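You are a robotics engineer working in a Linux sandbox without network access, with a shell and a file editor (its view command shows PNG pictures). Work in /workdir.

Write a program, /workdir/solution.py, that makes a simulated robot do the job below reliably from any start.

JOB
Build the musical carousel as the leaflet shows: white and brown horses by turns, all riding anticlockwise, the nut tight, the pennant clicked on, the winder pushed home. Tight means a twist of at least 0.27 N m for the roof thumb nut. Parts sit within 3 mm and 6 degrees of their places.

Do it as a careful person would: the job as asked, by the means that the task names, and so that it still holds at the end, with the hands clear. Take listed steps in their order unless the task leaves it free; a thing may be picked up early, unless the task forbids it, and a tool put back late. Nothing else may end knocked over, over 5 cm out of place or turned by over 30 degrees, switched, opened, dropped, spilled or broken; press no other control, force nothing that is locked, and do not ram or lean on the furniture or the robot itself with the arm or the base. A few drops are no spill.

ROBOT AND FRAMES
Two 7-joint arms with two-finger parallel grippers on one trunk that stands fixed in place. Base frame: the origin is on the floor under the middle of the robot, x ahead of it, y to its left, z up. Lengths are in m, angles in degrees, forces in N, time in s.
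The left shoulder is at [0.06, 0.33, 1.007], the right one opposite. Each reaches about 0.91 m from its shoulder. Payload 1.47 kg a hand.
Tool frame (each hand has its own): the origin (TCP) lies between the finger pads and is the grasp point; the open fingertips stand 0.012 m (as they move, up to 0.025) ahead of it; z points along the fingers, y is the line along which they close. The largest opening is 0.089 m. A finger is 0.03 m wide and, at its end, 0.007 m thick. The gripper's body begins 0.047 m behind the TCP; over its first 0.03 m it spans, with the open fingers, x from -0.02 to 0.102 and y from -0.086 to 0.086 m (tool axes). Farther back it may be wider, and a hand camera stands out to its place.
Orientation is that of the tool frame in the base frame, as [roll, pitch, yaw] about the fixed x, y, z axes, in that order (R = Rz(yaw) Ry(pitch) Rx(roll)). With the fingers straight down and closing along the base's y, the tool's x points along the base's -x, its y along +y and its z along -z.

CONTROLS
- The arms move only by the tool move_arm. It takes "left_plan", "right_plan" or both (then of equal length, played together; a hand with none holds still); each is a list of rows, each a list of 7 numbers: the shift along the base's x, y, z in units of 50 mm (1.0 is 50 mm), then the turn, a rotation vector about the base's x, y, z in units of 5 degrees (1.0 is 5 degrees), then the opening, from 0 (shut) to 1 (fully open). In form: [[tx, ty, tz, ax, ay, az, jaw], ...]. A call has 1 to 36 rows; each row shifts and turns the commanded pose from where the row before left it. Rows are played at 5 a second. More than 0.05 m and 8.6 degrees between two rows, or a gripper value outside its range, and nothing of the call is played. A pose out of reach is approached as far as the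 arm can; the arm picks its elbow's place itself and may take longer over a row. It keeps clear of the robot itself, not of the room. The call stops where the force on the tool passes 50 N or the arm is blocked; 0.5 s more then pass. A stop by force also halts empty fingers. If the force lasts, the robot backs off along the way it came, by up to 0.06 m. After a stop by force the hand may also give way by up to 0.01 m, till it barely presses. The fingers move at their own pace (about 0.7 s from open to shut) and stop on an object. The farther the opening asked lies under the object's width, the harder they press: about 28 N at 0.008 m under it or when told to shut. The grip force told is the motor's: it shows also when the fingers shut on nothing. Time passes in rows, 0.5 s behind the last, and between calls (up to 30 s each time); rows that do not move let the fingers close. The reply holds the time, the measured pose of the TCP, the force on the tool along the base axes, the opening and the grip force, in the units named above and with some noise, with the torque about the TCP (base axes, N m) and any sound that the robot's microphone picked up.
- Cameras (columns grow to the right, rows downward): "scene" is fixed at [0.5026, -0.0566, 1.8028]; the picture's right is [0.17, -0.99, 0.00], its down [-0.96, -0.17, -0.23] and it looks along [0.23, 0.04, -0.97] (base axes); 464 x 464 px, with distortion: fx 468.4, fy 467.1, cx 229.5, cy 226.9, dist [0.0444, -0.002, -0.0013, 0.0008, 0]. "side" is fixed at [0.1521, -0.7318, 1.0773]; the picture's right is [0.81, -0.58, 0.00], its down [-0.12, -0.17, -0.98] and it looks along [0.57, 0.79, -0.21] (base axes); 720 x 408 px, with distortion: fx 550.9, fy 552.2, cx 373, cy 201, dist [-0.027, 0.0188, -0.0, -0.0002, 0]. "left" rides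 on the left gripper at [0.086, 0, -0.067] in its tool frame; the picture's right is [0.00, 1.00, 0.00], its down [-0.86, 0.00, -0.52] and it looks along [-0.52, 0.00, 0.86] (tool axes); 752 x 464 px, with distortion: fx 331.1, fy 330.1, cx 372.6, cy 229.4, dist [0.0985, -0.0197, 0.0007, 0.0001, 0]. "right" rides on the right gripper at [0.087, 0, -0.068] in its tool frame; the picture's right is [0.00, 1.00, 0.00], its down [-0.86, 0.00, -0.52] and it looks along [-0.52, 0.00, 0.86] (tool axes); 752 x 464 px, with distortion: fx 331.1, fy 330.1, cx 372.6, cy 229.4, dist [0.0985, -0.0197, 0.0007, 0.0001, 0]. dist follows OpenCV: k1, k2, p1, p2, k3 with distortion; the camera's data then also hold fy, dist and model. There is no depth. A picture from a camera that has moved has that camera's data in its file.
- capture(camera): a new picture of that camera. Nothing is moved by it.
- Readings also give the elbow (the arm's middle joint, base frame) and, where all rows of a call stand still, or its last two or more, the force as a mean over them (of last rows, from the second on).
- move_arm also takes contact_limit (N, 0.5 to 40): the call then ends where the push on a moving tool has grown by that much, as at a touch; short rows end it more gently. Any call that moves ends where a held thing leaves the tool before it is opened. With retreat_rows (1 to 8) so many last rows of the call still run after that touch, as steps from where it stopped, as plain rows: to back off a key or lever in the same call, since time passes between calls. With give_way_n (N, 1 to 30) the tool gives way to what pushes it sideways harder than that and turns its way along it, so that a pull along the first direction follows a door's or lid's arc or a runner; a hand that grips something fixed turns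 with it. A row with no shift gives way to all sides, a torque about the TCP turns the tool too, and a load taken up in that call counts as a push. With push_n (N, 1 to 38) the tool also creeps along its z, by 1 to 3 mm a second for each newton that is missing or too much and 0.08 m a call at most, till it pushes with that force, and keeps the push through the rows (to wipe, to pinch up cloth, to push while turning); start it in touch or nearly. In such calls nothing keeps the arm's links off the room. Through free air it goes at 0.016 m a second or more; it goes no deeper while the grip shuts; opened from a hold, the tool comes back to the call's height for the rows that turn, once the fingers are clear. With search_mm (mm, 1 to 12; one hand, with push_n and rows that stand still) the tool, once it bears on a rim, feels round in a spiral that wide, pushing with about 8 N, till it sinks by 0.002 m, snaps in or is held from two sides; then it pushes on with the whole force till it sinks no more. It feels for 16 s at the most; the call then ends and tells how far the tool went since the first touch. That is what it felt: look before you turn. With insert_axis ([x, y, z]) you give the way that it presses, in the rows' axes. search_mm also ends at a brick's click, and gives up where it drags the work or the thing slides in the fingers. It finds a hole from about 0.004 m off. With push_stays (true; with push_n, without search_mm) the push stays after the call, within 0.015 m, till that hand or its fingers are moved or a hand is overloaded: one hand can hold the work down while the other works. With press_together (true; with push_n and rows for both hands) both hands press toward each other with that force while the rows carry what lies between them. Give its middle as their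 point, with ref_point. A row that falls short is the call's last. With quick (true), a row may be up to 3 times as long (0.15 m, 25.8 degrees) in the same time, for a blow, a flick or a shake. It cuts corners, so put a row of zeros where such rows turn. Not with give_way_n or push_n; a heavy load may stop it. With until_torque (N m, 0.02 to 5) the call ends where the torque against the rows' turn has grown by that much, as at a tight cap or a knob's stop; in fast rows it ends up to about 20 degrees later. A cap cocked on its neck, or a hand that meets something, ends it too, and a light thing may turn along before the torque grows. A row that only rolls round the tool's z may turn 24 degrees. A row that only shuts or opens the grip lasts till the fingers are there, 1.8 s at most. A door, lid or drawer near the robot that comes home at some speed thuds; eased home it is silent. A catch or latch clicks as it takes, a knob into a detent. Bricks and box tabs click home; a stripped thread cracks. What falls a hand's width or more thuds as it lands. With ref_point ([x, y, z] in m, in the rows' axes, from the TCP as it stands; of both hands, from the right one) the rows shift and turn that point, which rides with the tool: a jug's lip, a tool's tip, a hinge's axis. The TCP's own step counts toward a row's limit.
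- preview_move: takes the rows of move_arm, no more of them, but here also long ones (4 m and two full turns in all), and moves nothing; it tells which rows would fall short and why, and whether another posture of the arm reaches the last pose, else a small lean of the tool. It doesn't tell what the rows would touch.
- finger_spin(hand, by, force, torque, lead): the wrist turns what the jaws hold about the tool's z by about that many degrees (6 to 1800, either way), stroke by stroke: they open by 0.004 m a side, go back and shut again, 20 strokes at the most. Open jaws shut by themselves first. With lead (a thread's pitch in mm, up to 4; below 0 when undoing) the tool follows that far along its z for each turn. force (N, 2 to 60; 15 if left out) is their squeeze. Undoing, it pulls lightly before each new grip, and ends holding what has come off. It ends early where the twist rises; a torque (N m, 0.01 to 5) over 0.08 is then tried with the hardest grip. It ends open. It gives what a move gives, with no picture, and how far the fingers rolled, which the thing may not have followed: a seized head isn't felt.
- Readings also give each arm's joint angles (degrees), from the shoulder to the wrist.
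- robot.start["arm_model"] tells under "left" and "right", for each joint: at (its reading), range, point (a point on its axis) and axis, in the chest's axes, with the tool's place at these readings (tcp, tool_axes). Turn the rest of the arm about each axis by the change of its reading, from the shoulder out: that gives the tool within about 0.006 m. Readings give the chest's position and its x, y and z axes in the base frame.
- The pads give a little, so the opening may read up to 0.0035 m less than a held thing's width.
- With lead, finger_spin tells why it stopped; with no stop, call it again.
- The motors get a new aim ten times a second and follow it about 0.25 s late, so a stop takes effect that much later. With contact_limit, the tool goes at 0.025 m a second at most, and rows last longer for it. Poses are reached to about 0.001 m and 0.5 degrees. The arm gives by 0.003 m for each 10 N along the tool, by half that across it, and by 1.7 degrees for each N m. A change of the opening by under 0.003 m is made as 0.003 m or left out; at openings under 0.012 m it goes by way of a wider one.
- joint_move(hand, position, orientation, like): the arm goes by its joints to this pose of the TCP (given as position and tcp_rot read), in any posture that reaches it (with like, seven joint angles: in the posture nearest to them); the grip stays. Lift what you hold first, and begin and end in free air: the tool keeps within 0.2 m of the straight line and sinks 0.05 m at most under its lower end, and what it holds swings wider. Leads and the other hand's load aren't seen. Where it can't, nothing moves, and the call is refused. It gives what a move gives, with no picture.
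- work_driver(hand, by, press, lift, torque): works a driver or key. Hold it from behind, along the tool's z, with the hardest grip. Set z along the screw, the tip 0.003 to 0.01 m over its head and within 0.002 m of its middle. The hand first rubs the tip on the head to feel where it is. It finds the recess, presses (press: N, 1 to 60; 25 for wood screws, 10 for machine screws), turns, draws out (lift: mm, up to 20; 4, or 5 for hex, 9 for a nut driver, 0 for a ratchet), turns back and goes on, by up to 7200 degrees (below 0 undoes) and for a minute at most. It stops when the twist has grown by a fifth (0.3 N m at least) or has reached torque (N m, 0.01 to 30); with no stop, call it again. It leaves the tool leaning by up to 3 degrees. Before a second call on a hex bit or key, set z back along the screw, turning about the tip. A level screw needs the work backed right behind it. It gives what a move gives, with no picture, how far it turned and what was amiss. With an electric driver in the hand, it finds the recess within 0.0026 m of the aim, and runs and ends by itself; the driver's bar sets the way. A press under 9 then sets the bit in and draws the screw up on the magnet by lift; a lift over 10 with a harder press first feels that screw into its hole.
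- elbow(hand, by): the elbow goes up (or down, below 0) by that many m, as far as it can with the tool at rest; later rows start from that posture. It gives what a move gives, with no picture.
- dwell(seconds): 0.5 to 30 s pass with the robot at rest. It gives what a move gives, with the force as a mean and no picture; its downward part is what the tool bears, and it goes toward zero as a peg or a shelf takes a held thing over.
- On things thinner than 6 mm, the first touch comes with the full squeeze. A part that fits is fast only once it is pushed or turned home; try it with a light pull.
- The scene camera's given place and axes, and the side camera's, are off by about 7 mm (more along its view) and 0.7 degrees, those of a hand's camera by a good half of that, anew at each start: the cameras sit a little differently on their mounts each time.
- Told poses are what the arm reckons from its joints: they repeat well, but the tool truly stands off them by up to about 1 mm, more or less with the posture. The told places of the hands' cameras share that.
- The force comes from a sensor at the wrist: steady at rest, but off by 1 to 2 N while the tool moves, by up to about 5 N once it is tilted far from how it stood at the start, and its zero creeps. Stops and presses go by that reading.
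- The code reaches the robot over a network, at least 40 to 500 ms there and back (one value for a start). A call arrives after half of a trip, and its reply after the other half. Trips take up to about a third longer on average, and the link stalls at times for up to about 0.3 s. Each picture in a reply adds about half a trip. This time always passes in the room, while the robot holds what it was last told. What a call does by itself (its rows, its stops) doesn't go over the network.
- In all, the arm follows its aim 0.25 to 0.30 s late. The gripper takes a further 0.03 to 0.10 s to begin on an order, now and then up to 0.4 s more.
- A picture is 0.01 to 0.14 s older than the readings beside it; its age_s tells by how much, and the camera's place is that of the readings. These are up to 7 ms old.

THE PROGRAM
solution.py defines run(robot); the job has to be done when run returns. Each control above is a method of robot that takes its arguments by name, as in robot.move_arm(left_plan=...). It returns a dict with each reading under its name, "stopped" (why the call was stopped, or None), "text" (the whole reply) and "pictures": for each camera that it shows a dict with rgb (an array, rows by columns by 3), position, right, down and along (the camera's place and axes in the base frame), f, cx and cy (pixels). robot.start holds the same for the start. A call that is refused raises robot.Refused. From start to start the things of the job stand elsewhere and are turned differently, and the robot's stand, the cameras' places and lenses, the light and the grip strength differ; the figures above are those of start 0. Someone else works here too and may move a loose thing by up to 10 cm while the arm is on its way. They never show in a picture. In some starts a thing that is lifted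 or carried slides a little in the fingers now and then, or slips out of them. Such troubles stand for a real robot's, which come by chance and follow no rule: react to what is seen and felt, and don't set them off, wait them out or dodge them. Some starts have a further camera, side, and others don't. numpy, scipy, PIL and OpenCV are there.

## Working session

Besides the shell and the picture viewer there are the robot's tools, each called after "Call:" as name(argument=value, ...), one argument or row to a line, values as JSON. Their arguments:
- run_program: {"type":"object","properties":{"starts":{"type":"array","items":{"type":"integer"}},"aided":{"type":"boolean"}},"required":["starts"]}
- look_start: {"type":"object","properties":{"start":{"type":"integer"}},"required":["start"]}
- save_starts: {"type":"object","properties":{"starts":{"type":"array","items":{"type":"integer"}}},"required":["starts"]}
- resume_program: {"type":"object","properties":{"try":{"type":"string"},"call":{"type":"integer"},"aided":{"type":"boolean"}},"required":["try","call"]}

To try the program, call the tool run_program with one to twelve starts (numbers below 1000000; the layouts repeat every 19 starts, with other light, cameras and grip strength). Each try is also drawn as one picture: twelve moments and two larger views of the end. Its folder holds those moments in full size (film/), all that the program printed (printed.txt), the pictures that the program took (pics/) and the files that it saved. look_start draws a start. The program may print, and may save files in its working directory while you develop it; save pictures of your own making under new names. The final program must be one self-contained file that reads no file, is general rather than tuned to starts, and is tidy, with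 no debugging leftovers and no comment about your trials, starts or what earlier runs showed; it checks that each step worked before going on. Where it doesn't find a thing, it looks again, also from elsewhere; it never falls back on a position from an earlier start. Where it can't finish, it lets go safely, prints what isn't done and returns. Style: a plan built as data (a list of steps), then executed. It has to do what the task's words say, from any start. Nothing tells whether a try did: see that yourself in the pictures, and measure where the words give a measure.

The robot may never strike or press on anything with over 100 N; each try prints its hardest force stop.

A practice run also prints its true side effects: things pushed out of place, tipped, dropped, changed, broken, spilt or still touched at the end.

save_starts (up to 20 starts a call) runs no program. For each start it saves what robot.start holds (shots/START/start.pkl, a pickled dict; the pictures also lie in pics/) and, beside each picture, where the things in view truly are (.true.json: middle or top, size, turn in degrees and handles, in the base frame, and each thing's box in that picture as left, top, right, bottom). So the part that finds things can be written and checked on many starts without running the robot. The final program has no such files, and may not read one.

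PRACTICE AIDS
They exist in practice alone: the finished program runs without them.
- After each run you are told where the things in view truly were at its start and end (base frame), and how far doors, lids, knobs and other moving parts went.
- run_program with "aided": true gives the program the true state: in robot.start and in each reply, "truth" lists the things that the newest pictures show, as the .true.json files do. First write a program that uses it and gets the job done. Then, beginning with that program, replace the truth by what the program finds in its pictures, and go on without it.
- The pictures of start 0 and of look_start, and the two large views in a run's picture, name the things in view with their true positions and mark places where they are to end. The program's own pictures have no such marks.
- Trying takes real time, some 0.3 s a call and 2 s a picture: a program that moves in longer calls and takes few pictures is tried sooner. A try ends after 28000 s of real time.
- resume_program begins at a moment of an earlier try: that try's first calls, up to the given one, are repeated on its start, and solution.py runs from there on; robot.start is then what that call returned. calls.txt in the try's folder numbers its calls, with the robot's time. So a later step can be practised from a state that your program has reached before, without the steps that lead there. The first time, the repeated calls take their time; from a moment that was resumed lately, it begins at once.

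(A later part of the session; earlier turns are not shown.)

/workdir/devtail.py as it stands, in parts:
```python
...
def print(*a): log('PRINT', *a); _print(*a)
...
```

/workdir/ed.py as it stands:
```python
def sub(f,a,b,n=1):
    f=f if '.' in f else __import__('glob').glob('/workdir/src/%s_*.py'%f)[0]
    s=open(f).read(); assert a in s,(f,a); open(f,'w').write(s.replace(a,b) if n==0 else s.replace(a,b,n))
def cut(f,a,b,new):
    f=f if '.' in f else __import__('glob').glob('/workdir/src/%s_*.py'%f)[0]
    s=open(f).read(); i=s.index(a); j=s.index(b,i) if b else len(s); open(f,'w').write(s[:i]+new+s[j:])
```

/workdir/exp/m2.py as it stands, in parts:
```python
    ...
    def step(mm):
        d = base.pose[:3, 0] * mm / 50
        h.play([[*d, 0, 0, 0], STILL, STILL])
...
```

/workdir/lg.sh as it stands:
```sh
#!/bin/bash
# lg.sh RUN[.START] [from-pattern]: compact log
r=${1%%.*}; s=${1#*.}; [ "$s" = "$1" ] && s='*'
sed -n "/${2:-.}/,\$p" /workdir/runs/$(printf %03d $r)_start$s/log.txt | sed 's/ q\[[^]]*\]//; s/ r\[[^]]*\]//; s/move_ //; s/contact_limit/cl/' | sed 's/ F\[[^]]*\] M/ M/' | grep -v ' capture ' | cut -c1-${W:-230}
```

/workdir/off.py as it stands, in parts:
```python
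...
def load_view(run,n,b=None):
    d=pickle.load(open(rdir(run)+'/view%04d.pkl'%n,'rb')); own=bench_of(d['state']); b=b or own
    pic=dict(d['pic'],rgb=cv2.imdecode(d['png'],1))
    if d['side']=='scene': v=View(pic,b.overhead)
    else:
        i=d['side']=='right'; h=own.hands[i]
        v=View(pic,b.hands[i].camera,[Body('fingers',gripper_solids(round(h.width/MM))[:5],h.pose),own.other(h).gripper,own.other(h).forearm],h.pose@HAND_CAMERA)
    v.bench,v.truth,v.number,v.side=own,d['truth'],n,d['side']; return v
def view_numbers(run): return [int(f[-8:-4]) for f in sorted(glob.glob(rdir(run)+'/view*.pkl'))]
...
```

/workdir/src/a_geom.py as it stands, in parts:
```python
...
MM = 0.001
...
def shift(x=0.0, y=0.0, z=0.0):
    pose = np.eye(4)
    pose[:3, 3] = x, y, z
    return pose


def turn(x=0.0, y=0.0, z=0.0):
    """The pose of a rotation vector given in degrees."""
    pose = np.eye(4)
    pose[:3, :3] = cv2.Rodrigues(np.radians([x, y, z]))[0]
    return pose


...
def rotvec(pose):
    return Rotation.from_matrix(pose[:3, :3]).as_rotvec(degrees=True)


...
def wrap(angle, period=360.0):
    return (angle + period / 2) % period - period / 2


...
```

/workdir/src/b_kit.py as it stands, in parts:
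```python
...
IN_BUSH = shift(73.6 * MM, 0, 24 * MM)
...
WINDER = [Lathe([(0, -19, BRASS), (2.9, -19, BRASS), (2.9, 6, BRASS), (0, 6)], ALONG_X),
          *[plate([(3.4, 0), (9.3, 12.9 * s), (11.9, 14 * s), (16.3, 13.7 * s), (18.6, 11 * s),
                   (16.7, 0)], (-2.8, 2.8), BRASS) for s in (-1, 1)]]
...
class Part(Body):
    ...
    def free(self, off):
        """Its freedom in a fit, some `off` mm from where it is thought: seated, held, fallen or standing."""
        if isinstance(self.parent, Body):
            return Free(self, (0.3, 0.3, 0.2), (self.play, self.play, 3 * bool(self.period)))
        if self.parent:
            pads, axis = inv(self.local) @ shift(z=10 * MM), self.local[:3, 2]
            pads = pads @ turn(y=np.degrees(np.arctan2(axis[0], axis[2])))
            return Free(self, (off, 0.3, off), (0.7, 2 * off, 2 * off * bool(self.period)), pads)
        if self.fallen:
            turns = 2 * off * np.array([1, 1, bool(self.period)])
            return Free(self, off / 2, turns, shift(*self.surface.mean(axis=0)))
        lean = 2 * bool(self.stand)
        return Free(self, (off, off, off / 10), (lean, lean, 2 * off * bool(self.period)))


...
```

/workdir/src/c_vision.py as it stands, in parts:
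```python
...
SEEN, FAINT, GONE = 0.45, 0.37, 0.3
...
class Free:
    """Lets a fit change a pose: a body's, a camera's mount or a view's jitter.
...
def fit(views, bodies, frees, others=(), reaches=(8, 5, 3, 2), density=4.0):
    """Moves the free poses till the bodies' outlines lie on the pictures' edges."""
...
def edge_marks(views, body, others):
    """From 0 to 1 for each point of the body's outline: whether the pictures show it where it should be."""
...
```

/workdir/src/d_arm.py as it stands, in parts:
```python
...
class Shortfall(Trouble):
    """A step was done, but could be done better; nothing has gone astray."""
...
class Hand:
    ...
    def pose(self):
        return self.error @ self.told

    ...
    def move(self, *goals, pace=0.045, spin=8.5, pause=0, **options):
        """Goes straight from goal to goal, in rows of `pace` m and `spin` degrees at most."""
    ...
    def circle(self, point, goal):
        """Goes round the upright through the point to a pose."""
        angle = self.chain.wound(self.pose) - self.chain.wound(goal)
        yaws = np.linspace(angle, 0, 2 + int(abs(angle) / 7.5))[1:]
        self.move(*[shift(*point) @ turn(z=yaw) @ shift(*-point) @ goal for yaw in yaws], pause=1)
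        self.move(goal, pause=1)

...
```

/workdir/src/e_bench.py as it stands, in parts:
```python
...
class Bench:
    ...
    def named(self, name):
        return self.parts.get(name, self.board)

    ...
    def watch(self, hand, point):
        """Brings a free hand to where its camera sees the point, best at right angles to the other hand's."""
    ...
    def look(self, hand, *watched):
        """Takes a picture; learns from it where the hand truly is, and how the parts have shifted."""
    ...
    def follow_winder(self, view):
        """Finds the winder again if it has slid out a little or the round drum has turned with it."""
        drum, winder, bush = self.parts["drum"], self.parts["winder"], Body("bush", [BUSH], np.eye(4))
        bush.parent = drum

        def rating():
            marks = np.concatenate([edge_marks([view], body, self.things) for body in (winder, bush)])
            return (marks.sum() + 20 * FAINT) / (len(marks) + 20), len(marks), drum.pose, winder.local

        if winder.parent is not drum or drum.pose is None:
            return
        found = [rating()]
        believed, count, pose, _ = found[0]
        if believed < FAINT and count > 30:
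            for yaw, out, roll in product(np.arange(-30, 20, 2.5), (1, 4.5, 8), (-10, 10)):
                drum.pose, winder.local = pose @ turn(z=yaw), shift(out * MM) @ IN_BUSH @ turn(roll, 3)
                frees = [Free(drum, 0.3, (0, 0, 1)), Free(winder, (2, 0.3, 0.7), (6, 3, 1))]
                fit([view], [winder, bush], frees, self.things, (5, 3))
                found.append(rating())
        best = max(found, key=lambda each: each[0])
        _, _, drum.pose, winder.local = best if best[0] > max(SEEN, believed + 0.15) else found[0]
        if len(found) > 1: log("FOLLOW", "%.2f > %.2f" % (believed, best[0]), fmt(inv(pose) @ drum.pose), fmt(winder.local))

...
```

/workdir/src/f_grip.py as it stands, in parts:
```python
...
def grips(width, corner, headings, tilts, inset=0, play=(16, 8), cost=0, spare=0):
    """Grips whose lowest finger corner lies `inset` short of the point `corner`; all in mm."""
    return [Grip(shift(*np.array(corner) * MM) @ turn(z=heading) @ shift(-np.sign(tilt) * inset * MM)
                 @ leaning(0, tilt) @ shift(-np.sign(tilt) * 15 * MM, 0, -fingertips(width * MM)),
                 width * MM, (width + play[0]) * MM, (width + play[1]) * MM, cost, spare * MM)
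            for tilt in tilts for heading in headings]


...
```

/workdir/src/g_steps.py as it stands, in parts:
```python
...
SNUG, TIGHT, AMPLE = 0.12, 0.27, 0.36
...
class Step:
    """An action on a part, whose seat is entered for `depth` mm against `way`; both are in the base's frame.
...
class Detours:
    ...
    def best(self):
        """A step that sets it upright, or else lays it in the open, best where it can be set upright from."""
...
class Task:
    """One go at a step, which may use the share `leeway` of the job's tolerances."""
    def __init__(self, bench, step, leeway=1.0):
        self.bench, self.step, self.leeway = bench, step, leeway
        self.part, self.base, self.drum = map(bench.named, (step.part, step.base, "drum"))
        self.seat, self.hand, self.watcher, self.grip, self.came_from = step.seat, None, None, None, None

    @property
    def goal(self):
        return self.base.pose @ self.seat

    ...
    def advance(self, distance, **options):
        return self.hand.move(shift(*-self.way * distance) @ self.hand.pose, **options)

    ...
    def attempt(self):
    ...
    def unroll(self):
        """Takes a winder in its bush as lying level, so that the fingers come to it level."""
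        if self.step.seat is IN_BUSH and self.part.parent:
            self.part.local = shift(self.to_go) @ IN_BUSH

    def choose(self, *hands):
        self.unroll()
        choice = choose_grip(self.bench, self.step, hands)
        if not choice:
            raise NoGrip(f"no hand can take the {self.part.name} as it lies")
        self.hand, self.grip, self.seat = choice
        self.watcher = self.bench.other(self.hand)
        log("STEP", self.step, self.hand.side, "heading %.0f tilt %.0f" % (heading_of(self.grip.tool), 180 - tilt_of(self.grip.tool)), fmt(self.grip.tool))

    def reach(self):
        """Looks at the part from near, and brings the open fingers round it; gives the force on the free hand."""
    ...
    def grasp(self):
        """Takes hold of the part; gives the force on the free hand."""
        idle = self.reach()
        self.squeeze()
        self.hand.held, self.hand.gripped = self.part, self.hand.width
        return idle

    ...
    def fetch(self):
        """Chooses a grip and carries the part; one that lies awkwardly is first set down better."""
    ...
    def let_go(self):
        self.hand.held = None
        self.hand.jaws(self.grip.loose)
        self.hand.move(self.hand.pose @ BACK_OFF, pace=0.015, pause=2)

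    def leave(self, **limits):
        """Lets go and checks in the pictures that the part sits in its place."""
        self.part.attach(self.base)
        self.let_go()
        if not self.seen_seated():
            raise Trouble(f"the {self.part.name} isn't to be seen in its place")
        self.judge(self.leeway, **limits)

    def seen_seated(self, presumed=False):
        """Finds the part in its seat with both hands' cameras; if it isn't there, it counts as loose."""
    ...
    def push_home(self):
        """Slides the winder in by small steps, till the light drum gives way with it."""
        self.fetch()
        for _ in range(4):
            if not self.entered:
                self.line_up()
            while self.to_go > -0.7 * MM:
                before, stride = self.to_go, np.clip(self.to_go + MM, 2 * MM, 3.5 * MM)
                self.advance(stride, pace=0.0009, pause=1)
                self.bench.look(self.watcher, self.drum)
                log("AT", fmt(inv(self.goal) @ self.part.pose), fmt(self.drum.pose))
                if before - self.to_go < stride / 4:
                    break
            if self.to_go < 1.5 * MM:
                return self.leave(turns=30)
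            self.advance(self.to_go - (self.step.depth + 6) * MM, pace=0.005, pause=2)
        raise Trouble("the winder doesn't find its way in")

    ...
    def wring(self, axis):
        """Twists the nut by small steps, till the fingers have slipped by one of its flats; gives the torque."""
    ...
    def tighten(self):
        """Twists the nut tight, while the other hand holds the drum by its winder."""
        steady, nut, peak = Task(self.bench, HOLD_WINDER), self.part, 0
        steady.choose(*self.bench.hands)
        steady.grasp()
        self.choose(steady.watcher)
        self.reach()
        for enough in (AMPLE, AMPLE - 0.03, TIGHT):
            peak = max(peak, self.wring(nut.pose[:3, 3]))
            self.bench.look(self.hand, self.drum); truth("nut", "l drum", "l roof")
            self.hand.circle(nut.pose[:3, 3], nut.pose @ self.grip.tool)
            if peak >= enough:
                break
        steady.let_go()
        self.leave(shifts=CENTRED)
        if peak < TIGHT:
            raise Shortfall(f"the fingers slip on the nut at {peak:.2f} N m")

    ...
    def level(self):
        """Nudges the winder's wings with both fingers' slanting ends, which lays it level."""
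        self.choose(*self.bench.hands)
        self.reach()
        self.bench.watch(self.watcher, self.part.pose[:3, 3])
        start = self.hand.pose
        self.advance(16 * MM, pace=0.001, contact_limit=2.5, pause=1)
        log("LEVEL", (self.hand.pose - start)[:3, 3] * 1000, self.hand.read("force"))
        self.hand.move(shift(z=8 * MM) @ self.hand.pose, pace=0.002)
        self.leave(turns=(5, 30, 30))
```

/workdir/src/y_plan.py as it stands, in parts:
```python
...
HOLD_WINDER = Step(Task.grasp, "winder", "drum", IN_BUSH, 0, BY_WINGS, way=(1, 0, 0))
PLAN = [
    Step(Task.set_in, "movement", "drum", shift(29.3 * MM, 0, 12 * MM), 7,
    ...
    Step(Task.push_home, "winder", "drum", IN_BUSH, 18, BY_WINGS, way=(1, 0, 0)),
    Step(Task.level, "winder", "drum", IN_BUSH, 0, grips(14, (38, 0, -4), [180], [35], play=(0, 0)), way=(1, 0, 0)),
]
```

```bash
cd /workdir; grep -n "WINDER\|BUSH\|REST" src/b_kit.py | cut -c1-200; sed -n '/^WINDER/,/^[A-Z]* =/p' src/b_kit.py
```

```text
11:IN_BUSH = shift(73.6 * MM, 0, 24 * MM)
19:REST = [box((-17, -9.4), (-5.8, 5.8), (0, 12.1), BROWN), box((6.5, 14.5), (-5.2, 5.2), (0, 12.1), BROWN)]
20:BUSH = Lathe([(0, 52, BRASS), (7.8, 52, BRASS), (7.8, 72, BRASS), (4.4, 72, ANY), (0, 72)], shift(z=24 * MM) @ ALONG_X)
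25:        BUSH,
33:WINDER = [Lathe([(0, -19, BRASS), (2.9, -19, BRASS), (2.9, 6, BRASS), (0, 6)], ALONG_X),
131:             Part("winder", WINDER, by_wings, play=2, tips=90, stand=REST, raised=15 * MM),
WINDER = [Lathe([(0, -19, BRASS), (2.9, -19, BRASS), (2.9, 6, BRASS), (0, 6)], ALONG_X),
          *[plate([(3.4, 0), (9.3, 12.9 * s), (11.9, 14 * s), (16.3, 13.7 * s), (18.6, 11 * s),
                   (16.7, 0)], (-2.8, 2.8), BRASS) for s in (-1, 1)]]
COVER = [Lathe([(0, 0.1, CREAM), (65.9, 0.1, CREAM), (65.9, 4, CREAM), (11.8, 4, CREAM),
```

```bash
cd /workdir; for r in 99 97; do echo "== $r"; W=200 ./lg.sh 40.$r "STEP screw on" | grep -v '^ #\|REFIT\|CHECKPOINT\|TWISTS\|COAX' | sed -E 's/ (cov|pla|roo|col|fwhor|swhor|fbhor|sbhor|mov) [0-9]+\/[0-9]+//g' | cut -c1-170 | head -64; done
```

```text
== 99
STEP screw on the nut left heading -60 tilt 25 [1.47 -2.55 30.93 | -134.23 -77.50 yaw -60.00]
TAKE nut [-0.07 -0.03 0.00 | 0.00 0.00 yaw 0.00] err [0.37 0.01 0.20 | -0.01 0.02 yaw 0.02] dru 75/103 nut 75/62 pen 61/94
SIGHT [-0.28 0.08 0.88 | -1.26 -0.62 yaw -0.00] base [0.45 -0.11 -0.02 | 0.00 0.00 yaw -0.01] [0.53, 0.81, 0.0, 0.85]
PECK [-0.15 -0.24 8.55 | 0.00 -0.17 yaw -0.05]
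STROKE [705.95 -11.44 956.56] [107, 113, 119, 125, 131, 137, 143, 149, 155, 161, 167, 173, 179, -175, -169, -163, -157]
SNUG [707.74 -12.09 952.3 ] [705.95 -11.44 749.96 | 0.00 0.00 yaw -91.09]
LEFT nut [-0.45 0.02 -0.54 | 0.12 0.06 yaw 0.00] nut 77/118 pen 43/56
STEP grasp the winder right heading 180 tilt 35 [23.42 -0.00 17.90 | -0.00 -145.00 yaw 180.00]
TAKE winder [0.29 0.02 0.00 | 0.26 -0.29 yaw -0.75] err [-0.69 0.27 0.85 | -0.04 -0.02 yaw -0.03] dru 83/169 win 47/68 
STEP tighten the nut left heading -150 tilt 60 [-3.54 -2.05 23.46 | -60.00 103.92 yaw -150.00]
TAKE nut [-0.78 0.09 -0.01 | 0.01 0.02 yaw 0.04] err [-0.18 -0.74 -0.21 | 0.08 -0.06 yaw 0.09] nut 82/83
TRUTH
TRUTH
TRUTH
LEFT nut [-1.07 -0.01 -0.64 | 0.26 -0.47 yaw 0.00] dru 74/185 win 45/68 nut 87/81 pen 74/161
PRINT Once more, since the fingers slip on the nut at 0.02 N m.
STEP grasp the winder right heading 180 tilt 35 [23.42 -0.00 17.90 | -0.00 -145.00 yaw 180.00]
TAKE winder [0.25 0.21 0.03 | 0.38 -0.79 yaw -0.04] err [-0.54 -0.04 0.34 | -0.04 -0.06 yaw 0.01] dru 77/175 win 44/68 
STEP tighten the nut left heading -150 tilt 60 [-3.54 -2.05 23.46 | -60.00 103.92 yaw -150.00]
TAKE nut [-0.73 -0.28 0.02 | 0.09 0.06 yaw 0.01] err [-0.29 -0.75 -0.29 | 0.02 -0.07 yaw 0.08] dru 29/19 nut 85/95
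TRUTH
TRUTH
TRUTH
LEFT nut [-1.27 -0.40 -0.55 | 0.15 -0.54 yaw 0.00] dru 72/219 win 39/68 nut 83/93 pen 73/160
PRINT Once more, since the fingers slip on the nut at 0.12 N m.
STEP grasp the winder right heading 180 tilt 35 [23.42 -0.00 17.90 | -0.00 -145.00 yaw 180.00]
TAKE winder [0.23 -0.24 0.01 | 0.35 -0.23 yaw 0.27] err [-0.66 -0.11 0.58 | -0.02 -0.02 yaw 0.03] dru 81/179 win 38/68 
STEP tighten the nut left heading -150 tilt 60 [-3.54 -2.05 23.46 | -60.00 103.92 yaw -150.00]
TAKE nut [-0.48 0.06 0.02 | 0.01 0.04 yaw 0.05] err [-0.35 -0.88 -0.44 | 0.04 -0.05 yaw 0.09] dru 23/12 nut 82/94
TRUTH
TRUTH
LEFT nut [-1.33 -0.17 -0.79 | 0.49 -0.60 yaw 0.00] dru 80/196 win 40/68 nut 83/83 pen 71/161
STEP set in the pennant right heading 165 tilt 42 [7.28 -1.95 30.07 | -35.72 -133.30 yaw 165.00]
TAKE pennant [0.43 -0.09 -0.01 | 0.00 0.00 yaw -0.16] err [-0.10 0.38 -0.12 | -0.03 0.03 yaw 0.01] dru 76/205 win 36/43 pen 86/158
SIGHT [0.41 -0.11 0.41 | -0.01 -0.24 yaw 0.16] base [-0.21 0.28 0.01 | 0.00 0.00 yaw 0.28] [0.74, 0.75, 0.0, 0.57]
PECK [-0.47 -0.38 4.58 | -0.09 -0.34 yaw -0.12]
AT [-0.43 -0.26 0.49 | -0.06 -0.24 yaw -0.13]
LEFT pennant [-0.82 0.27 0.27 | 0.12 0.40 yaw -0.43] dru 64/12 nut 90/114 pen 83/270
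STEP click on the pennant right heading 180 tilt 40 [4.33 -0.00 45.00 | -0.00 -140.00 yaw 180.00]
TAKE pennant [0.11 0.18 0.05 | 0.05 -0.03 yaw -0.00] err [-0.47 0.27 0.21 | -0.00 -0.04 yaw 0.01] nut 88/67 pen 89/88
PRESS 15 False
  | heard: snap
PRESS 27 True
LEFT pennant [-1.10 -0.12 0.34 | -0.00 0.42 yaw 0.00] dru 62/83 nut 87/65 pen 89/86
STEP push home the winder right heading 180 tilt 35 [23.42 -0.00 17.90 | -0.00 -145.00 yaw 180.00]
TAKE winder [0.32 -0.04 -0.02 | 0.39 -0.37 yaw -0.98] err [-0.30 0.12 0.53 | -0.08 -0.05 yaw -0.03] dru 80/173 win 40/6
AT [0.18 0.99 0.17 | 0.11 -0.10 yaw -0.04] [707.55 -8.92 749.88 | 0.00 0.00 yaw -92.11]
LEFT winder [0.40 -0.00 -0.30 | 0.78 -0.73 yaw 0.78] dru 64/370 win 37/109
PRINT Once more, since the winder isn't to be seen in its place.
FOLLOW 0.36 > 0.67 [-0.04 0.00 0.11 | 0.00 0.00 yaw -2.12] [75.85 0.02 23.84 | 21.04 2.46 yaw -0.02]
LEFT winder [1.16 0.02 -0.94 | 23.06 2.52 yaw -0.52] dru 55/376 win 85/83
STEP push home the winder right heading 180 tilt 35 [23.42 -0.00 17.90 | -0.00 -145.00 yaw 180.00]
TAKE winder [0.34 0.64 0.02 | 0.27 -0.57 yaw 0.28] err [-0.37 -0.09 0.59 | -0.01 -0.01 yaw 0.01] dru 79/176 win 32/71
PRINT Once more, since the fingers didn't get hold of the winder.
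FOLLOW 0.26 > 0.31 [0.00 0.00 0.00 | 0.00 0.00 yaw 0.00] [73.63 0.02 24.00 | 0.03 0.02 yaw 0.98]
FOLLOW 0.26 > 0.29 [-0.00 0.00 0.00 | 0.00 0.00 yaw -0.00] [73.64 0.02 24.00 | 0.03 0.10 yaw 1.00]
LEFT winder [-0.08 0.54 0.85 | -0.22 0.28 yaw -0.51] dru 48/362 win 16/81
LOCATE winder 0.66/90 0.66/89 0.66/89 0.65/89 0.63/89 0.62/90 0.58/89
FOUND winder [705.63 -82.52 772.58 | -6.29 -90.28 yaw -95.59]
STEP set down the winder right heading 160 tilt 90 [13.51 15.78 0.00 | 84.57 -30.78 yaw -20.00]
TAKE winder [-0.03 0.03 -0.04 | 0.34 0.00 yaw 0.02] err [-0.65 0.01 0.49 | -0.03 -0.04 yaw 0.00] dru 77/144 win 72/68
PRINT Once more, since the fingers didn't get hold of the winder.
FOLLOW 0.26 > 0.32 [0.00 0.00 0.00 | 0.00 0.00 yaw -0.00] [73.60 -0.01 23.99 | 0.03 0.17 yaw -0.11]
FOLLOW 0.29 > 0.31 [-0.00 0.00 0.00 | 0.00 0.00 yaw -0.00] [73.64 0.02 23.97 | 0.02 0.47 yaw 0.24]
== 97
STEP screw on the nut left heading -60 tilt 25 [1.47 -2.55 30.93 | -134.23 -77.50 yaw -60.00]
TAKE nut [0.03 -0.06 0.00 | 0.00 0.00 yaw 0.00] err [-0.31 0.13 0.33 | 0.04 -0.01 yaw -0.05] dru 81/106 nut 72/62 pen 76/89
SIGHT [-0.35 -0.04 0.21 | -0.94 -0.64 yaw 0.00] base [-0.14 0.27 -0.00 | 0.00 0.00 yaw -0.09] [0.67, 0.61, 0.0, 0.64]
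PECK [-0.09 -0.11 7.32 | -0.15 -0.10 yaw 0.04]
STROKE [703.82 21.58 955.93] [106, 112, 118, 124, 130, 136, 142, 148, 154, 160, 166, 172, 178, -176, -170, -164, -158]
SNUG [705.09 20.41 950.34] [703.82 21.58 749.33 | 0.00 0.00 yaw -92.03]
LEFT nut [-0.14 1.15 -0.26 | 0.87 1.76 yaw -0.01] nut 74/127 pen 62/49
STEP grasp the winder right heading 180 tilt 35 [23.42 -0.00 17.90 | -0.00 -145.00 yaw 180.00]
TAKE winder [0.53 0.04 0.03 | 0.57 -0.59 yaw -0.09] err [-0.70 0.41 0.61 | -0.09 -0.05 yaw 0.02] dru 61/193 win 41/68 p
STEP tighten the nut left heading -150 tilt 60 [-3.54 -2.05 23.46 | -60.00 103.92 yaw -150.00]
TAKE nut [-0.82 0.21 -0.08 | 0.12 -0.14 yaw 0.03] err [-0.14 -0.37 0.33 | 0.05 -0.01 yaw 0.07] dru 7/12 nut 80/76
TRUTH
TRUTH
TRUTH
LEFT nut [-1.08 0.56 -0.64 | 0.14 0.05 yaw 0.00] dru 62/239 win 34/70 nut 87/78 pen 74/148
STEP set in the pennant right heading 165 tilt 42 [7.28 -1.95 30.07 | -35.72 -133.30 yaw 165.00]
TAKE pennant [0.27 0.04 -0.01 | 0.00 0.00 yaw -0.23] err [0.23 0.25 0.25 | -0.09 0.06 yaw -0.04] dru 64/219 win 28/34 pen 74/165
SIGHT [-0.43 0.09 -0.63 | 0.28 0.50 yaw -0.46] base [-1.18 0.06 0.00 | 0.00 0.00 yaw 0.19] [0.73, 0.67, 0.0, 0.77]
PECK [-0.08 0.12 5.13 | 0.29 0.00 yaw -0.23]
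AT [0.06 0.24 0.65 | 0.31 0.10 yaw -0.23]
LEFT pennant [-0.98 0.22 0.36 | -0.01 0.23 yaw -0.50] dru 68/32 win 62/6 nut 88/114 pen 82/268
STEP click on the pennant right heading 180 tilt 40 [4.33 -0.00 45.00 | -0.00 -140.00 yaw 180.00]
TAKE pennant [0.30 -0.23 0.03 | 0.05 -0.02 yaw -0.00] err [-0.59 1.00 -0.11 | -0.11 -0.01 yaw 0.01] nut 86/66 pen 88/93
PRESS 15 False
  | heard: snap
PRESS 27 True
LEFT pennant [-1.25 0.23 0.21 | 0.32 0.67 yaw 0.33] dru 78/101 nut 82/66 pen 81/107
STEP push home the winder right heading 180 tilt 35 [23.42 -0.00 17.90 | -0.00 -145.00 yaw 180.00]
TAKE winder [0.24 0.57 -0.03 | -0.13 0.39 yaw -0.00] err [-0.78 0.56 0.50 | -0.05 -0.01 yaw -0.00] dru 68/222 win 33/70
AT [-0.23 0.62 0.17 | 0.37 -0.10 yaw -0.31] [706.73 23.98 749.32 | 0.00 0.00 yaw -93.64]
AT [-1.19 0.47 0.04 | 0.29 -0.20 yaw -0.32] [706.58 24.19 749.31 | 0.00 0.00 yaw -93.58]
LEFT winder [1.72 0.11 -0.95 | 1.31 0.50 yaw -0.89] dru 71/453 win 44/106
PRINT Once more, since the winder isn't to be seen in its place.
FOLLOW 0.31 > 0.45 [-0.00 0.00 0.00 | 0.00 0.00 yaw -0.00] [73.79 0.02 23.97 | 0.45 0.64 yaw 0.07]
LEFT winder [1.64 0.40 -1.15 | 3.17 0.22 yaw 1.05] dru 58/394 win 59/79
STEP push home the winder right heading 180 tilt 35 [23.42 -0.00 17.90 | -0.00 -145.00 yaw 180.00]
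TAKE winder [0.08 0.19 0.01 | 0.32 -0.28 yaw -0.28] err [-0.08 0.41 0.37 | -0.09 -0.02 yaw 0.03] dru 66/218 win 42/69
AT [0.07 0.20 0.06 | 0.16 -0.10 yaw 0.07] [706.70 24.40 749.27 | 0.00 0.00 yaw -93.51]
AT [-0.23 0.22 0.12 | 0.07 -0.20 yaw -0.03] [706.58 24.57 749.27 | 0.00 0.00 yaw -93.46]
LEFT winder [-0.12 -0.03 -1.05 | 5.97 -0.10 yaw 1.33] dru 70/462 win 62/100
STEP level the winder right heading 180 tilt 35 [40.03 -0.00 25.05 | -0.00 -145.00 yaw 180.00]
TAKE winder [0.43 0.46 0.02 | 0.47 -0.53 yaw -0.36] err [0.09 0.15 0.59 | -0.15 -0.04 yaw -0.04] dru 54/219 win 44/68
LEVEL [0.97 13. 0.81] [0.1 -0.5 1.5]
LEFT winder [-0.14 -0.19 -0.18 | -1.05 4.20 yaw 2.03] dru 67/392 win 71/98
PRINT The carousel is built.
END cpu 221
```

```bash
cd /workdir
cat > t30.py <<'E'
from off import *
for run in sys.argv[1:]:
    out=[]
    for n in view_numbers(run):
        if n<60: continue
        v=load_view(run,n); b=v.bench; w=b.parts['winder']
        if w.parent is not b.parts['drum'] or b.parts['drum'].pose is None or v.side=='scene': continue
        if len(edge_marks([v],w,b.things))<45: continue
        x=w.local[0,3]; best=[]
        for roll in range(-90,90,10):
            w.local=shift(x,0,0.024)@turn(roll,2)
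            fit([v],[w],[Free(w,(1,.5,.5),(4,1,1))],b.things,(4,2))
            m=edge_marks([v],w,b.things); best.append(((m-SEEN).sum(),m.mean(),rotvec(w.local)[0]))
        s,m,r=max(best); out.append('%d%s:%.0f(%.0f)'%(n,v.side[0],r,m*100))
        if len(out)>14: break
    print(run,' '.join(out),flush=True)
E
(python t30.py 40.88 40.89 40.90 40.91 40.92 40.93 > /tmp/a.txt &  python t30.py 40.94 40.95 40.96 40.97 40.98 40.99 > /tmp/b.txt; wait); cat /tmp/a.txt /tmp/b.txt; cat src/f_grip.py
```

```text
40.88 79r:2(73) 123l:2(75) 490r:11(73) 523r:15(78) 566r:15(74) 579r:18(40) 583r:11(80) 593r:8(33)
40.89 88r:2(54) 144l:-12(81) 351r:-20(50) 516r:-12(65) 548r:-8(80) 591r:-9(77) 604r:-6(67) 608r:-7(80) 620r:2(39)
40.90 74r:-1(70) 123l:-2(56) 245r:-1(70) 451r:-2(89) 534r:-2(82) 574r:-3(84) 627l:60(13) 661l:-40(15) 694l:-19(16) 726l:-60(15) 760r:50(23) 794l:-60(16)
40.91 76r:1(64) 85l:-1(74) 103r:20(56) 133l:-0(71) 160l:-7(63) 486r:-11(78) 518r:-16(72) 560r:-12(80) 577r:-10(75) 581r:-10(81) 595r:61(30)
40.92 74r:-2(67) 127l:-3(66) 274r:-6(72) 278r:-5(78) 283r:-5(74) 291r:-3(64) 299r:-7(57) 357r:-10(51) 564r:-10(87) 603r:-10(74) 642r:-11(76) 657r:-5(44) 661r:-4(92) 673r:3(39)
40.93 79r:1(50) 133l:-1(71) 499r:-1(82) 536r:1(81) 582r:2(74) 594r:9(29) 598r:2(87) 609r:8(34)
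40.94 79r:1(50) 122l:-1(72) 123r:0(70) 141r:30(53) 170l:-1(65) 290r:-2(67) 324r:30(50) 411r:-19(50) 598r:-12(32) 682r:-8(73) 722r:-8(80) 734r:-7(82) 738r:-7(84) 750r:2(41)
40.95 89r:-5(65) 139l:1(42) 167r:-9(65) 251r:-10(62) 470r:-9(85) 533r:-9(76) 575r:-11(82) 588r:-10(77) 592r:-9(84) 602r:-5(41) 606r:-6(82) 620r:3(38)
40.96 83r:1(56) 133l:-1(76) 171r:0(85) 176r:1(90) 183r:-0(87) 290r:-1(69) 293r:-1(76) 298r:-1(73) 310r:-1(61) 517r:-0(89) 567r:-0(75) 609r:5(85) 623r:11(78) 627r:11(81) 641r:-0(74)
40.97 98r:-1(53) 144l:-0(63) 291r:0(61) 298r:0(61) 307r:1(62) 526r:10(67) 606r:-82(23) 650r:-1(40) 663r:7(34) 672l:10(85) 691r:10(58) 702r:11(71) 716r:11(71) 720r:11(68) 731r:0(60)
40.98 87r:1(55) 139l:-2(74) 470r:-3(86) 498r:-8(80) 501r:-5(85) 539r:-7(78) 553r:-6(63) 557r:-6(85) 571r:3(38)
40.99 75r:1(69) 133l:0(66) 260r:0(73) 270r:1(75) 490r:11(86) 573r:16(76) 576r:16(73) 655r:19(78) 658r:20(75) 720r:20(75) 762r:19(73) 773r:40(34) 782l:21(88) 801r:30(61) 812r:20(63)

# ---------------------------------------------------------------- choosing a grip

ALL_ROUND = range(0, 360, 10)
BACK_OFF, LIFT = shift(z=-0.06), shift(z=0.025)


@dataclass
class Grip:
    """The tool's pose in the part's frame, the part's width there, and the openings to take and leave it.

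    A grip that holds less surely than the others has a `cost`; its fingers may come too deep by `spare`.
    """
    tool: np.ndarray
    width: float
    wide: float
    loose: float
    cost: float
    spare: float = 0


def grips(width, corner, headings, tilts, inset=0, play=(16, 8), cost=0, spare=0):
    """Grips whose lowest finger corner lies `inset` short of the point `corner`; all in mm."""
    return [Grip(shift(*np.array(corner) * MM) @ turn(z=heading) @ shift(-np.sign(tilt) * inset * MM)
                 @ leaning(0, tilt) @ shift(-np.sign(tilt) * 15 * MM, 0, -fingertips(width * MM)),
                 width * MM, (width + play[0]) * MM, (width + play[1]) * MM, cost, spare * MM)
            for tilt in tilts for heading in headings]


def grips_as_it_lies(part):
    """Grips from above at the part's holds, with the fingers closing level; those by a pad's edge cost more."""
    found = []
    for rank, (width, frames) in enumerate(part.holds):
        slopes = np.abs((part.pose @ frames)[:, 2, 1])
        level = frames[slopes < min(slopes.min() + 0.04, 0.5)]
        for frame, tilt, aside, deep in product(level[::len(level) // 13 + 1], ALL_ROUND,
                                                (-12, -9, -5, 0, 5, 9, 12), (2, 3.5, 5.5, 9, 15)):
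            tool = frame @ leaning(0, tilt) @ shift(aside * MM, 0, deep * MM - fingertips(width))
            if (part.pose @ tool)[2, 2] < -0.35:
                cost = rank + 3 / deep + 3 / (15 - abs(aside))
                found.append(Grip(tool, width, width + 14 * MM, width + 12 * MM, cost))
    return found


def awkwardness(hand, stations, points, limit):
    """How near the arm comes to its limits and to the points, at these poses with these openings."""
    total = 0
    for pose, opening in stations:
        joints = hand.chain.posture(pose) if total < limit else None
        if joints is None:
            return np.inf
        total += strain(joints) ** 8 + 3 * MM / max(hand.clearance(pose, opening, points, joints), 1e-6)
        total += 2 * any(alike(pose, missed, 0.03, 25) for missed in hand.missed)
    return total


def fits(grip, part):
    """Whether the fingers touch the part nowhere but where they grip it."""
    points = apply(inv(grip.tool), np.r_[part.surface, part.surface + grip.spare * UP])
    return all(solid.distance(points) > 0 for opening in (grip.width + 2.5 * MM, grip.loose, grip.wide)
               for solid in gripper_solids(round(opening / MM)))


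def choose_grip(bench, step, hands):
    """The hand, grip and seat with which the part is best taken and set in, or None."""
    part, base, felt = bench.named(step.part), bench.named(step.base), bench.board.pose[2, 3]
    ground, seats = min(felt, part.lowest), step.seats(part, base)
    possible = [grip for grip in step.grips
                if underside(part.pose @ grip.tool, grip.width) > ground + 0.4 * MM and fits(grip, part)]
    wheeled = [turn(z=share * (step.wheel - base.wheeled)) for share in (0.5, 1) if step.wheel]
    best, choice = 15.0, None
    for hand in hands:
        other = bench.other(hand)
        points = bench.obstacles(hand, without=[part] + [other] * (not other.held))
        takes = [part.pose @ grip.tool for grip in possible]
        costs = np.add.outer([grip.cost + awkwardness(hand, [(take, grip.wide), (take @ BACK_OFF, grip.wide)], points, best)
                              for grip, take in zip(possible, takes)], [cost for cost, _ in seats])
        costs += 2 * max(0, -hand.outward * part.pose[1, 3])
        for which, where in zip(*np.unravel_index(np.argsort(costs, axis=None), costs.shape)):
            if costs[which, where] > best:
                break
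            grip, seat = possible[which], seats[where][1]
            leave, *later = [base.pose @ onward @ seat @ grip.tool for onward in (np.eye(4), *wheeled)]
            if underside(leave, grip.width) < felt + 0.4 * MM:
                continue
            swing = abs(hand.chain.wound(takes[which]) - hand.chain.wound(leave))
            cost = costs[which, where] + swing / 600 + 2 * (swing > 15) + 3 * (swing > 200)
            stations = [(pose @ back, grip.loose) for pose in (leave, *later) for back in (np.eye(4), BACK_OFF)]
            stations.append((base.pose @ step.before(seat) @ grip.tool, grip.width))
            cost += awkwardness(hand, stations, points, best - cost)
            if cost < best:
                best, choice = cost, (hand, grip, seat)
    return choice


def easy_stroke(hand, place, grip, angle):
    """The grip turned anticlockwise round a place, in steps of 6 degrees, over the arc that strains the arm least."""
    poses = sorted((turn(z=yaw) @ grip.tool for yaw in range(0, 360, 6)),
                   key=lambda pose: hand.chain.wound(place @ pose))
    postures = [hand.chain.posture(place @ pose) for pose in poses]
    strains = np.array([1.5 if joints is None else strain(joints) for joints in postures])
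    count = angle // 6 + 1
    first = np.convolve(strains ** 8, np.ones(count), "valid").argmin()
    if strains.min() > 1:
        raise Trouble(f"the {hand.side} hand doesn't reach the nut")
    return [poses[index] for index in range(first, first + count) if strains[index] < 1]
```

```bash
cd /workdir; python - <<'E'
from ed import *
sub('b','''            return Free(self, (0.3, 0.3, 0.2), (self.play, self.play, 3 * bool(self.period)))
''','''            roll = 8 if self.solids is WINDER else self.play
            return Free(self, (0.3, 0.3, 0.2), (roll, self.play, 3 * bool(self.period)))
''')
sub('e','"""Finds the winder again if it has slid out a little or the round drum has turned with it."""','"""Finds the winder again if it has rolled or slid out a little, or the round drum has turned with it."""')
sub('e','''            for yaw, out, roll in product(np.arange(-30, 20, 2.5), (1, 4.5, 8), (-10, 10)):
''','''            turns = *product(np.arange(-30, 20, 2.5), (-10, 10)), *product((-2, 0, 2), (-65, -35, 35, 65, 90))
            for (yaw, roll), out in product(turns, (1, 4.5, 8)):
''')
sub('g','''        self.seat, self.hand, self.watcher, self.grip, self.came_from = step.seat, None, None, None, None
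''','''        self.seat, self.hand, self.watcher, self.grip, self.came_from = step.seat, None, None, None, None
        self.roll = 0
''')
sub('g','''        """Takes a winder in its bush as lying level, so that the fingers come to it level."""
        if self.step.seat is IN_BUSH and self.part.parent:
''','''        """Notes how a winder is rolled in its bush, and takes it as level so that the fingers come to it level."""
        if self.step.seat is IN_BUSH and self.part.parent:
            self.roll = wrap(rotvec(self.part.local)[0], 180)
''')
sub('g','''        """Slides the winder in by small steps, till the light drum gives way with it."""
        self.fetch()
''','''        """Slides the winder in by small steps, till the light drum gives way with it."""
        self.ready_winder()
        self.fetch()
''')
sub('g','''            if self.to_go < 1.5 * MM:
                return self.leave(turns=30)''','''            if self.to_go < 5 * MM:
                return self.leave(turns=30)''')
sub('g','''    def choose(self, *hands):''','''    def ready_winder(self):
        """Levels the winder if it is in its bush, since the fingers may miss the lower wing of a rolled one."""
        if self.bench.named("winder").parent:
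            with suppress(Shortfall):
                Task(self.bench, LEVEL_WINDER).attempt()

    def choose(self, *hands):''')
cut('g','        steady, nut, peak = Task(self.bench, HOLD_WINDER)','        steady.let_go()','''        self.ready_winder()
        steady, nut, peaks = Task(self.bench, HOLD_WINDER), self.part, []
        steady.choose(*self.bench.hands)
        steady.grasp()
        self.choose(steady.watcher)
        self.reach()
        for _ in range(24):
            peaks.append(self.wring(nut.pose[:3, 3]))
            self.bench.look(self.hand, self.drum)
            self.hand.circle(nut.pose[:3, 3], nut.pose @ self.grip.tool)
            firm = sum(peak > 2 * SNUG for peak in peaks)
            if firm == 3 or max(peaks) >= AMPLE - 0.03 * (firm == 2):
                break
''')
sub('g','''        if peak < TIGHT:
            raise Shortfall(f"the fingers slip on the nut at {peak:.2f} N m")''','''        if max(peaks) < TIGHT:
            raise Shortfall(f"the fingers slip on the nut at {max(peaks):.2f} N m")''')
cut('g','''        """Nudges the winder's wings''','        self.advance(16 * MM, pace=0.001','''        """Nudges the winder's wings level with both fingers' slanting ends; wings on end are tipped over first."""
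        self.choose(*self.bench.hands)
        self.reach()
        self.bench.watch(self.watcher, self.part.pose[:3, 3])
        start = self.hand.pose
        if abs(self.roll) > 45:
            aside = shift(*self.goal[:3, 1] * np.sign(self.roll) * 14 * MM)
            self.advance(7 * MM, pace=0.001, contact_limit=2.5)
            self.hand.move(aside @ self.hand.pose, pace=0.001, contact_limit=2.5, pause=1)
            self.hand.move(aside @ start, start, pace=0.002, pause=1)
''')
sub('y','''PLAN = [''','''LEVEL_WINDER = Step(Task.level, "winder", "drum", IN_BUSH, 0, grips(14, (38, 0, -4), [180], [35], play=(0, 0)),
                    way=(1, 0, 0))
PLAN = [''')
sub('y','''    Step(Task.level, "winder", "drum", IN_BUSH, 0, grips(14, (38, 0, -4), [180], [35], play=(0, 0)), way=(1, 0, 0)),
''','''    LEVEL_WINDER,
''')
E
cat > t31.py <<'E'
# replays seen_seated / TAKE looks for the winder on stored views
from off import *
def replay(b,v):
    hand=b.hands[v.side=='right']; v.fingers=v.fingers[:1]
    own=v.bench.hands[v.side=='right']; hand.look=lambda: v
for arg in sys.argv[1:]:
    run,ns=arg.split(':'); ns=[int(n) for n in ns.split(',')]
    b=load_view(run,ns[0]).bench; vs=[load_view(run,n,b) for n in ns]
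    for v in vs: replay(b,v)
    t=Task(b,LEVEL_WINDER); w=t.part; print('==',arg); t0=time.time()
    if len(vs)==2: print(t.seen_seated())
    else:
        w.parent,w.local=b.parts['drum'],IN_BUSH; b.look(b.hands[1],w,t.drum); t.unroll(); print('roll',t.roll)
    print('%.1fs'%(time.time()-t0))
E
ls runs/040_start99 | grep view | tail -62 | head -40 | tr -d 'viewpkl.' | tr '\n' ' '; grep -n -B3 "LEFT winder" runs/040_start97/log.txt | grep -o "#[0-9]*" | tr '\n' ' '
```

```text
0827 0834 0836 0838 0840 0842 0845 0847 0849 0851 0853 0856 0871 0872 0879 0881 0883 0885 0887 0890 0892 0894 0896 0898 0904 0905 0912 0914 0916 0918 0920 0923 0925 0927 0929 0931 0938 0939 0947 0949 #97 #98 #662 #663 #673 #715 #716 #730 #731 
```

```bash
cd /workdir; ls runs/040_start99 | grep 'view0[78]' | tr -d 'viewpkl.' | head -32| tr '\n' ' '; echo; python t31.py 40.97:662,663 40.97:650 40.99:772,773 40.99:762 40.99:812 40.99:826,827 40.99:871,872 40.88:592,593 40.89:619,620 40.91:594,595 2>&1 | sed -E 's/ (cov|pla|roo|col|fwhor|swhor|fbhor|sbhor|mov) [0-9]+\/[0-9]+//g' | cut -c1-170
```

```text
0712 0719 0720 0723 0734 0735 0744 0745 0748 0759 0760 0762 0769 0772 0773 0782 0783 0790 0792 0794 0796 0798 0801 0803 0805 0807 0809 0812 0826 0827 0834 0836 
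== 40.97:662,663
REFIT [0.7  0.66]
LEFT winder [1.64 -0.13 -0.38 | 10.42 4.26 yaw -0.76] dru 70/463 win 72/107
True
1.2s
== 40.97:650
roll -3.899985035298471
0.4s
== 40.99:772,773
REFIT [0.52 0.51 0.53 0.48 0.48 0.53 0.49 0.53 0.53 0.53 0.5  0.53 0.49 0.49 0.5  0.49 0.51 0.48 0.49 0.51 0.53 0.53 0.53 0.51]
LEFT winder [1.09 0.05 -0.69 | 21.14 3.24 yaw 1.50] dru 65/368 win 70/102
True
2.1s
== 40.99:762
roll 3.6620522155882753
0.4s
== 40.99:812
roll 8.01426662473365
0.4s
== 40.99:826,827
FOLLOW 0.26 > 0.71 [-0.12 -0.10 -0.21 | 0.00 0.00 yaw -1.46] [74.20 -0.25 23.78 | 90.07 2.23 yaw -1.11]
REFIT [0.82 0.78]
LEFT winder [-0.31 -0.26 -0.89 | 91.14 0.49 yaw -1.84] dru 57/369 win 87/84
True
5.0s
== 40.99:871,872
FOLLOW 0.30 > 0.68 [-0.07 -0.02 0.00 | 0.00 0.00 yaw -0.29] [74.68 -0.14 23.85 | 90.40 2.90 yaw -0.30]
REFIT [0.51 0.6  0.62 0.61 0.62 0.62 0.61 0.61 0.6  0.61 0.62 0.63 0.62 0.61 0.62 0.61 0.57 0.6  0.58 0.62 0.6  0.61 0.61 0.61]
LEFT winder [-0.35 -0.14 -1.29 | 91.00 0.99 yaw -0.75] dru 48/344 win 81/83
True
6.0s
== 40.88:592,593
REFIT [0.88 0.83]
LEFT winder [-0.88 0.02 -0.71 | -0.56 4.93 yaw 0.94] dru 62/379 win 89/95
True
1.2s
== 40.89:619,620
REFIT [0.84 0.81]
LEFT winder [-0.38 -0.10 -0.45 | -0.09 4.33 yaw 0.77] dru 74/394 win 81/103
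True
1.2s
== 40.91:594,595
REFIT [0.79 0.75]
LEFT winder [-0.19 0.24 -0.25 | -0.02 4.49 yaw 0.28] dru 64/377 win 78/102
True
1.2s
```

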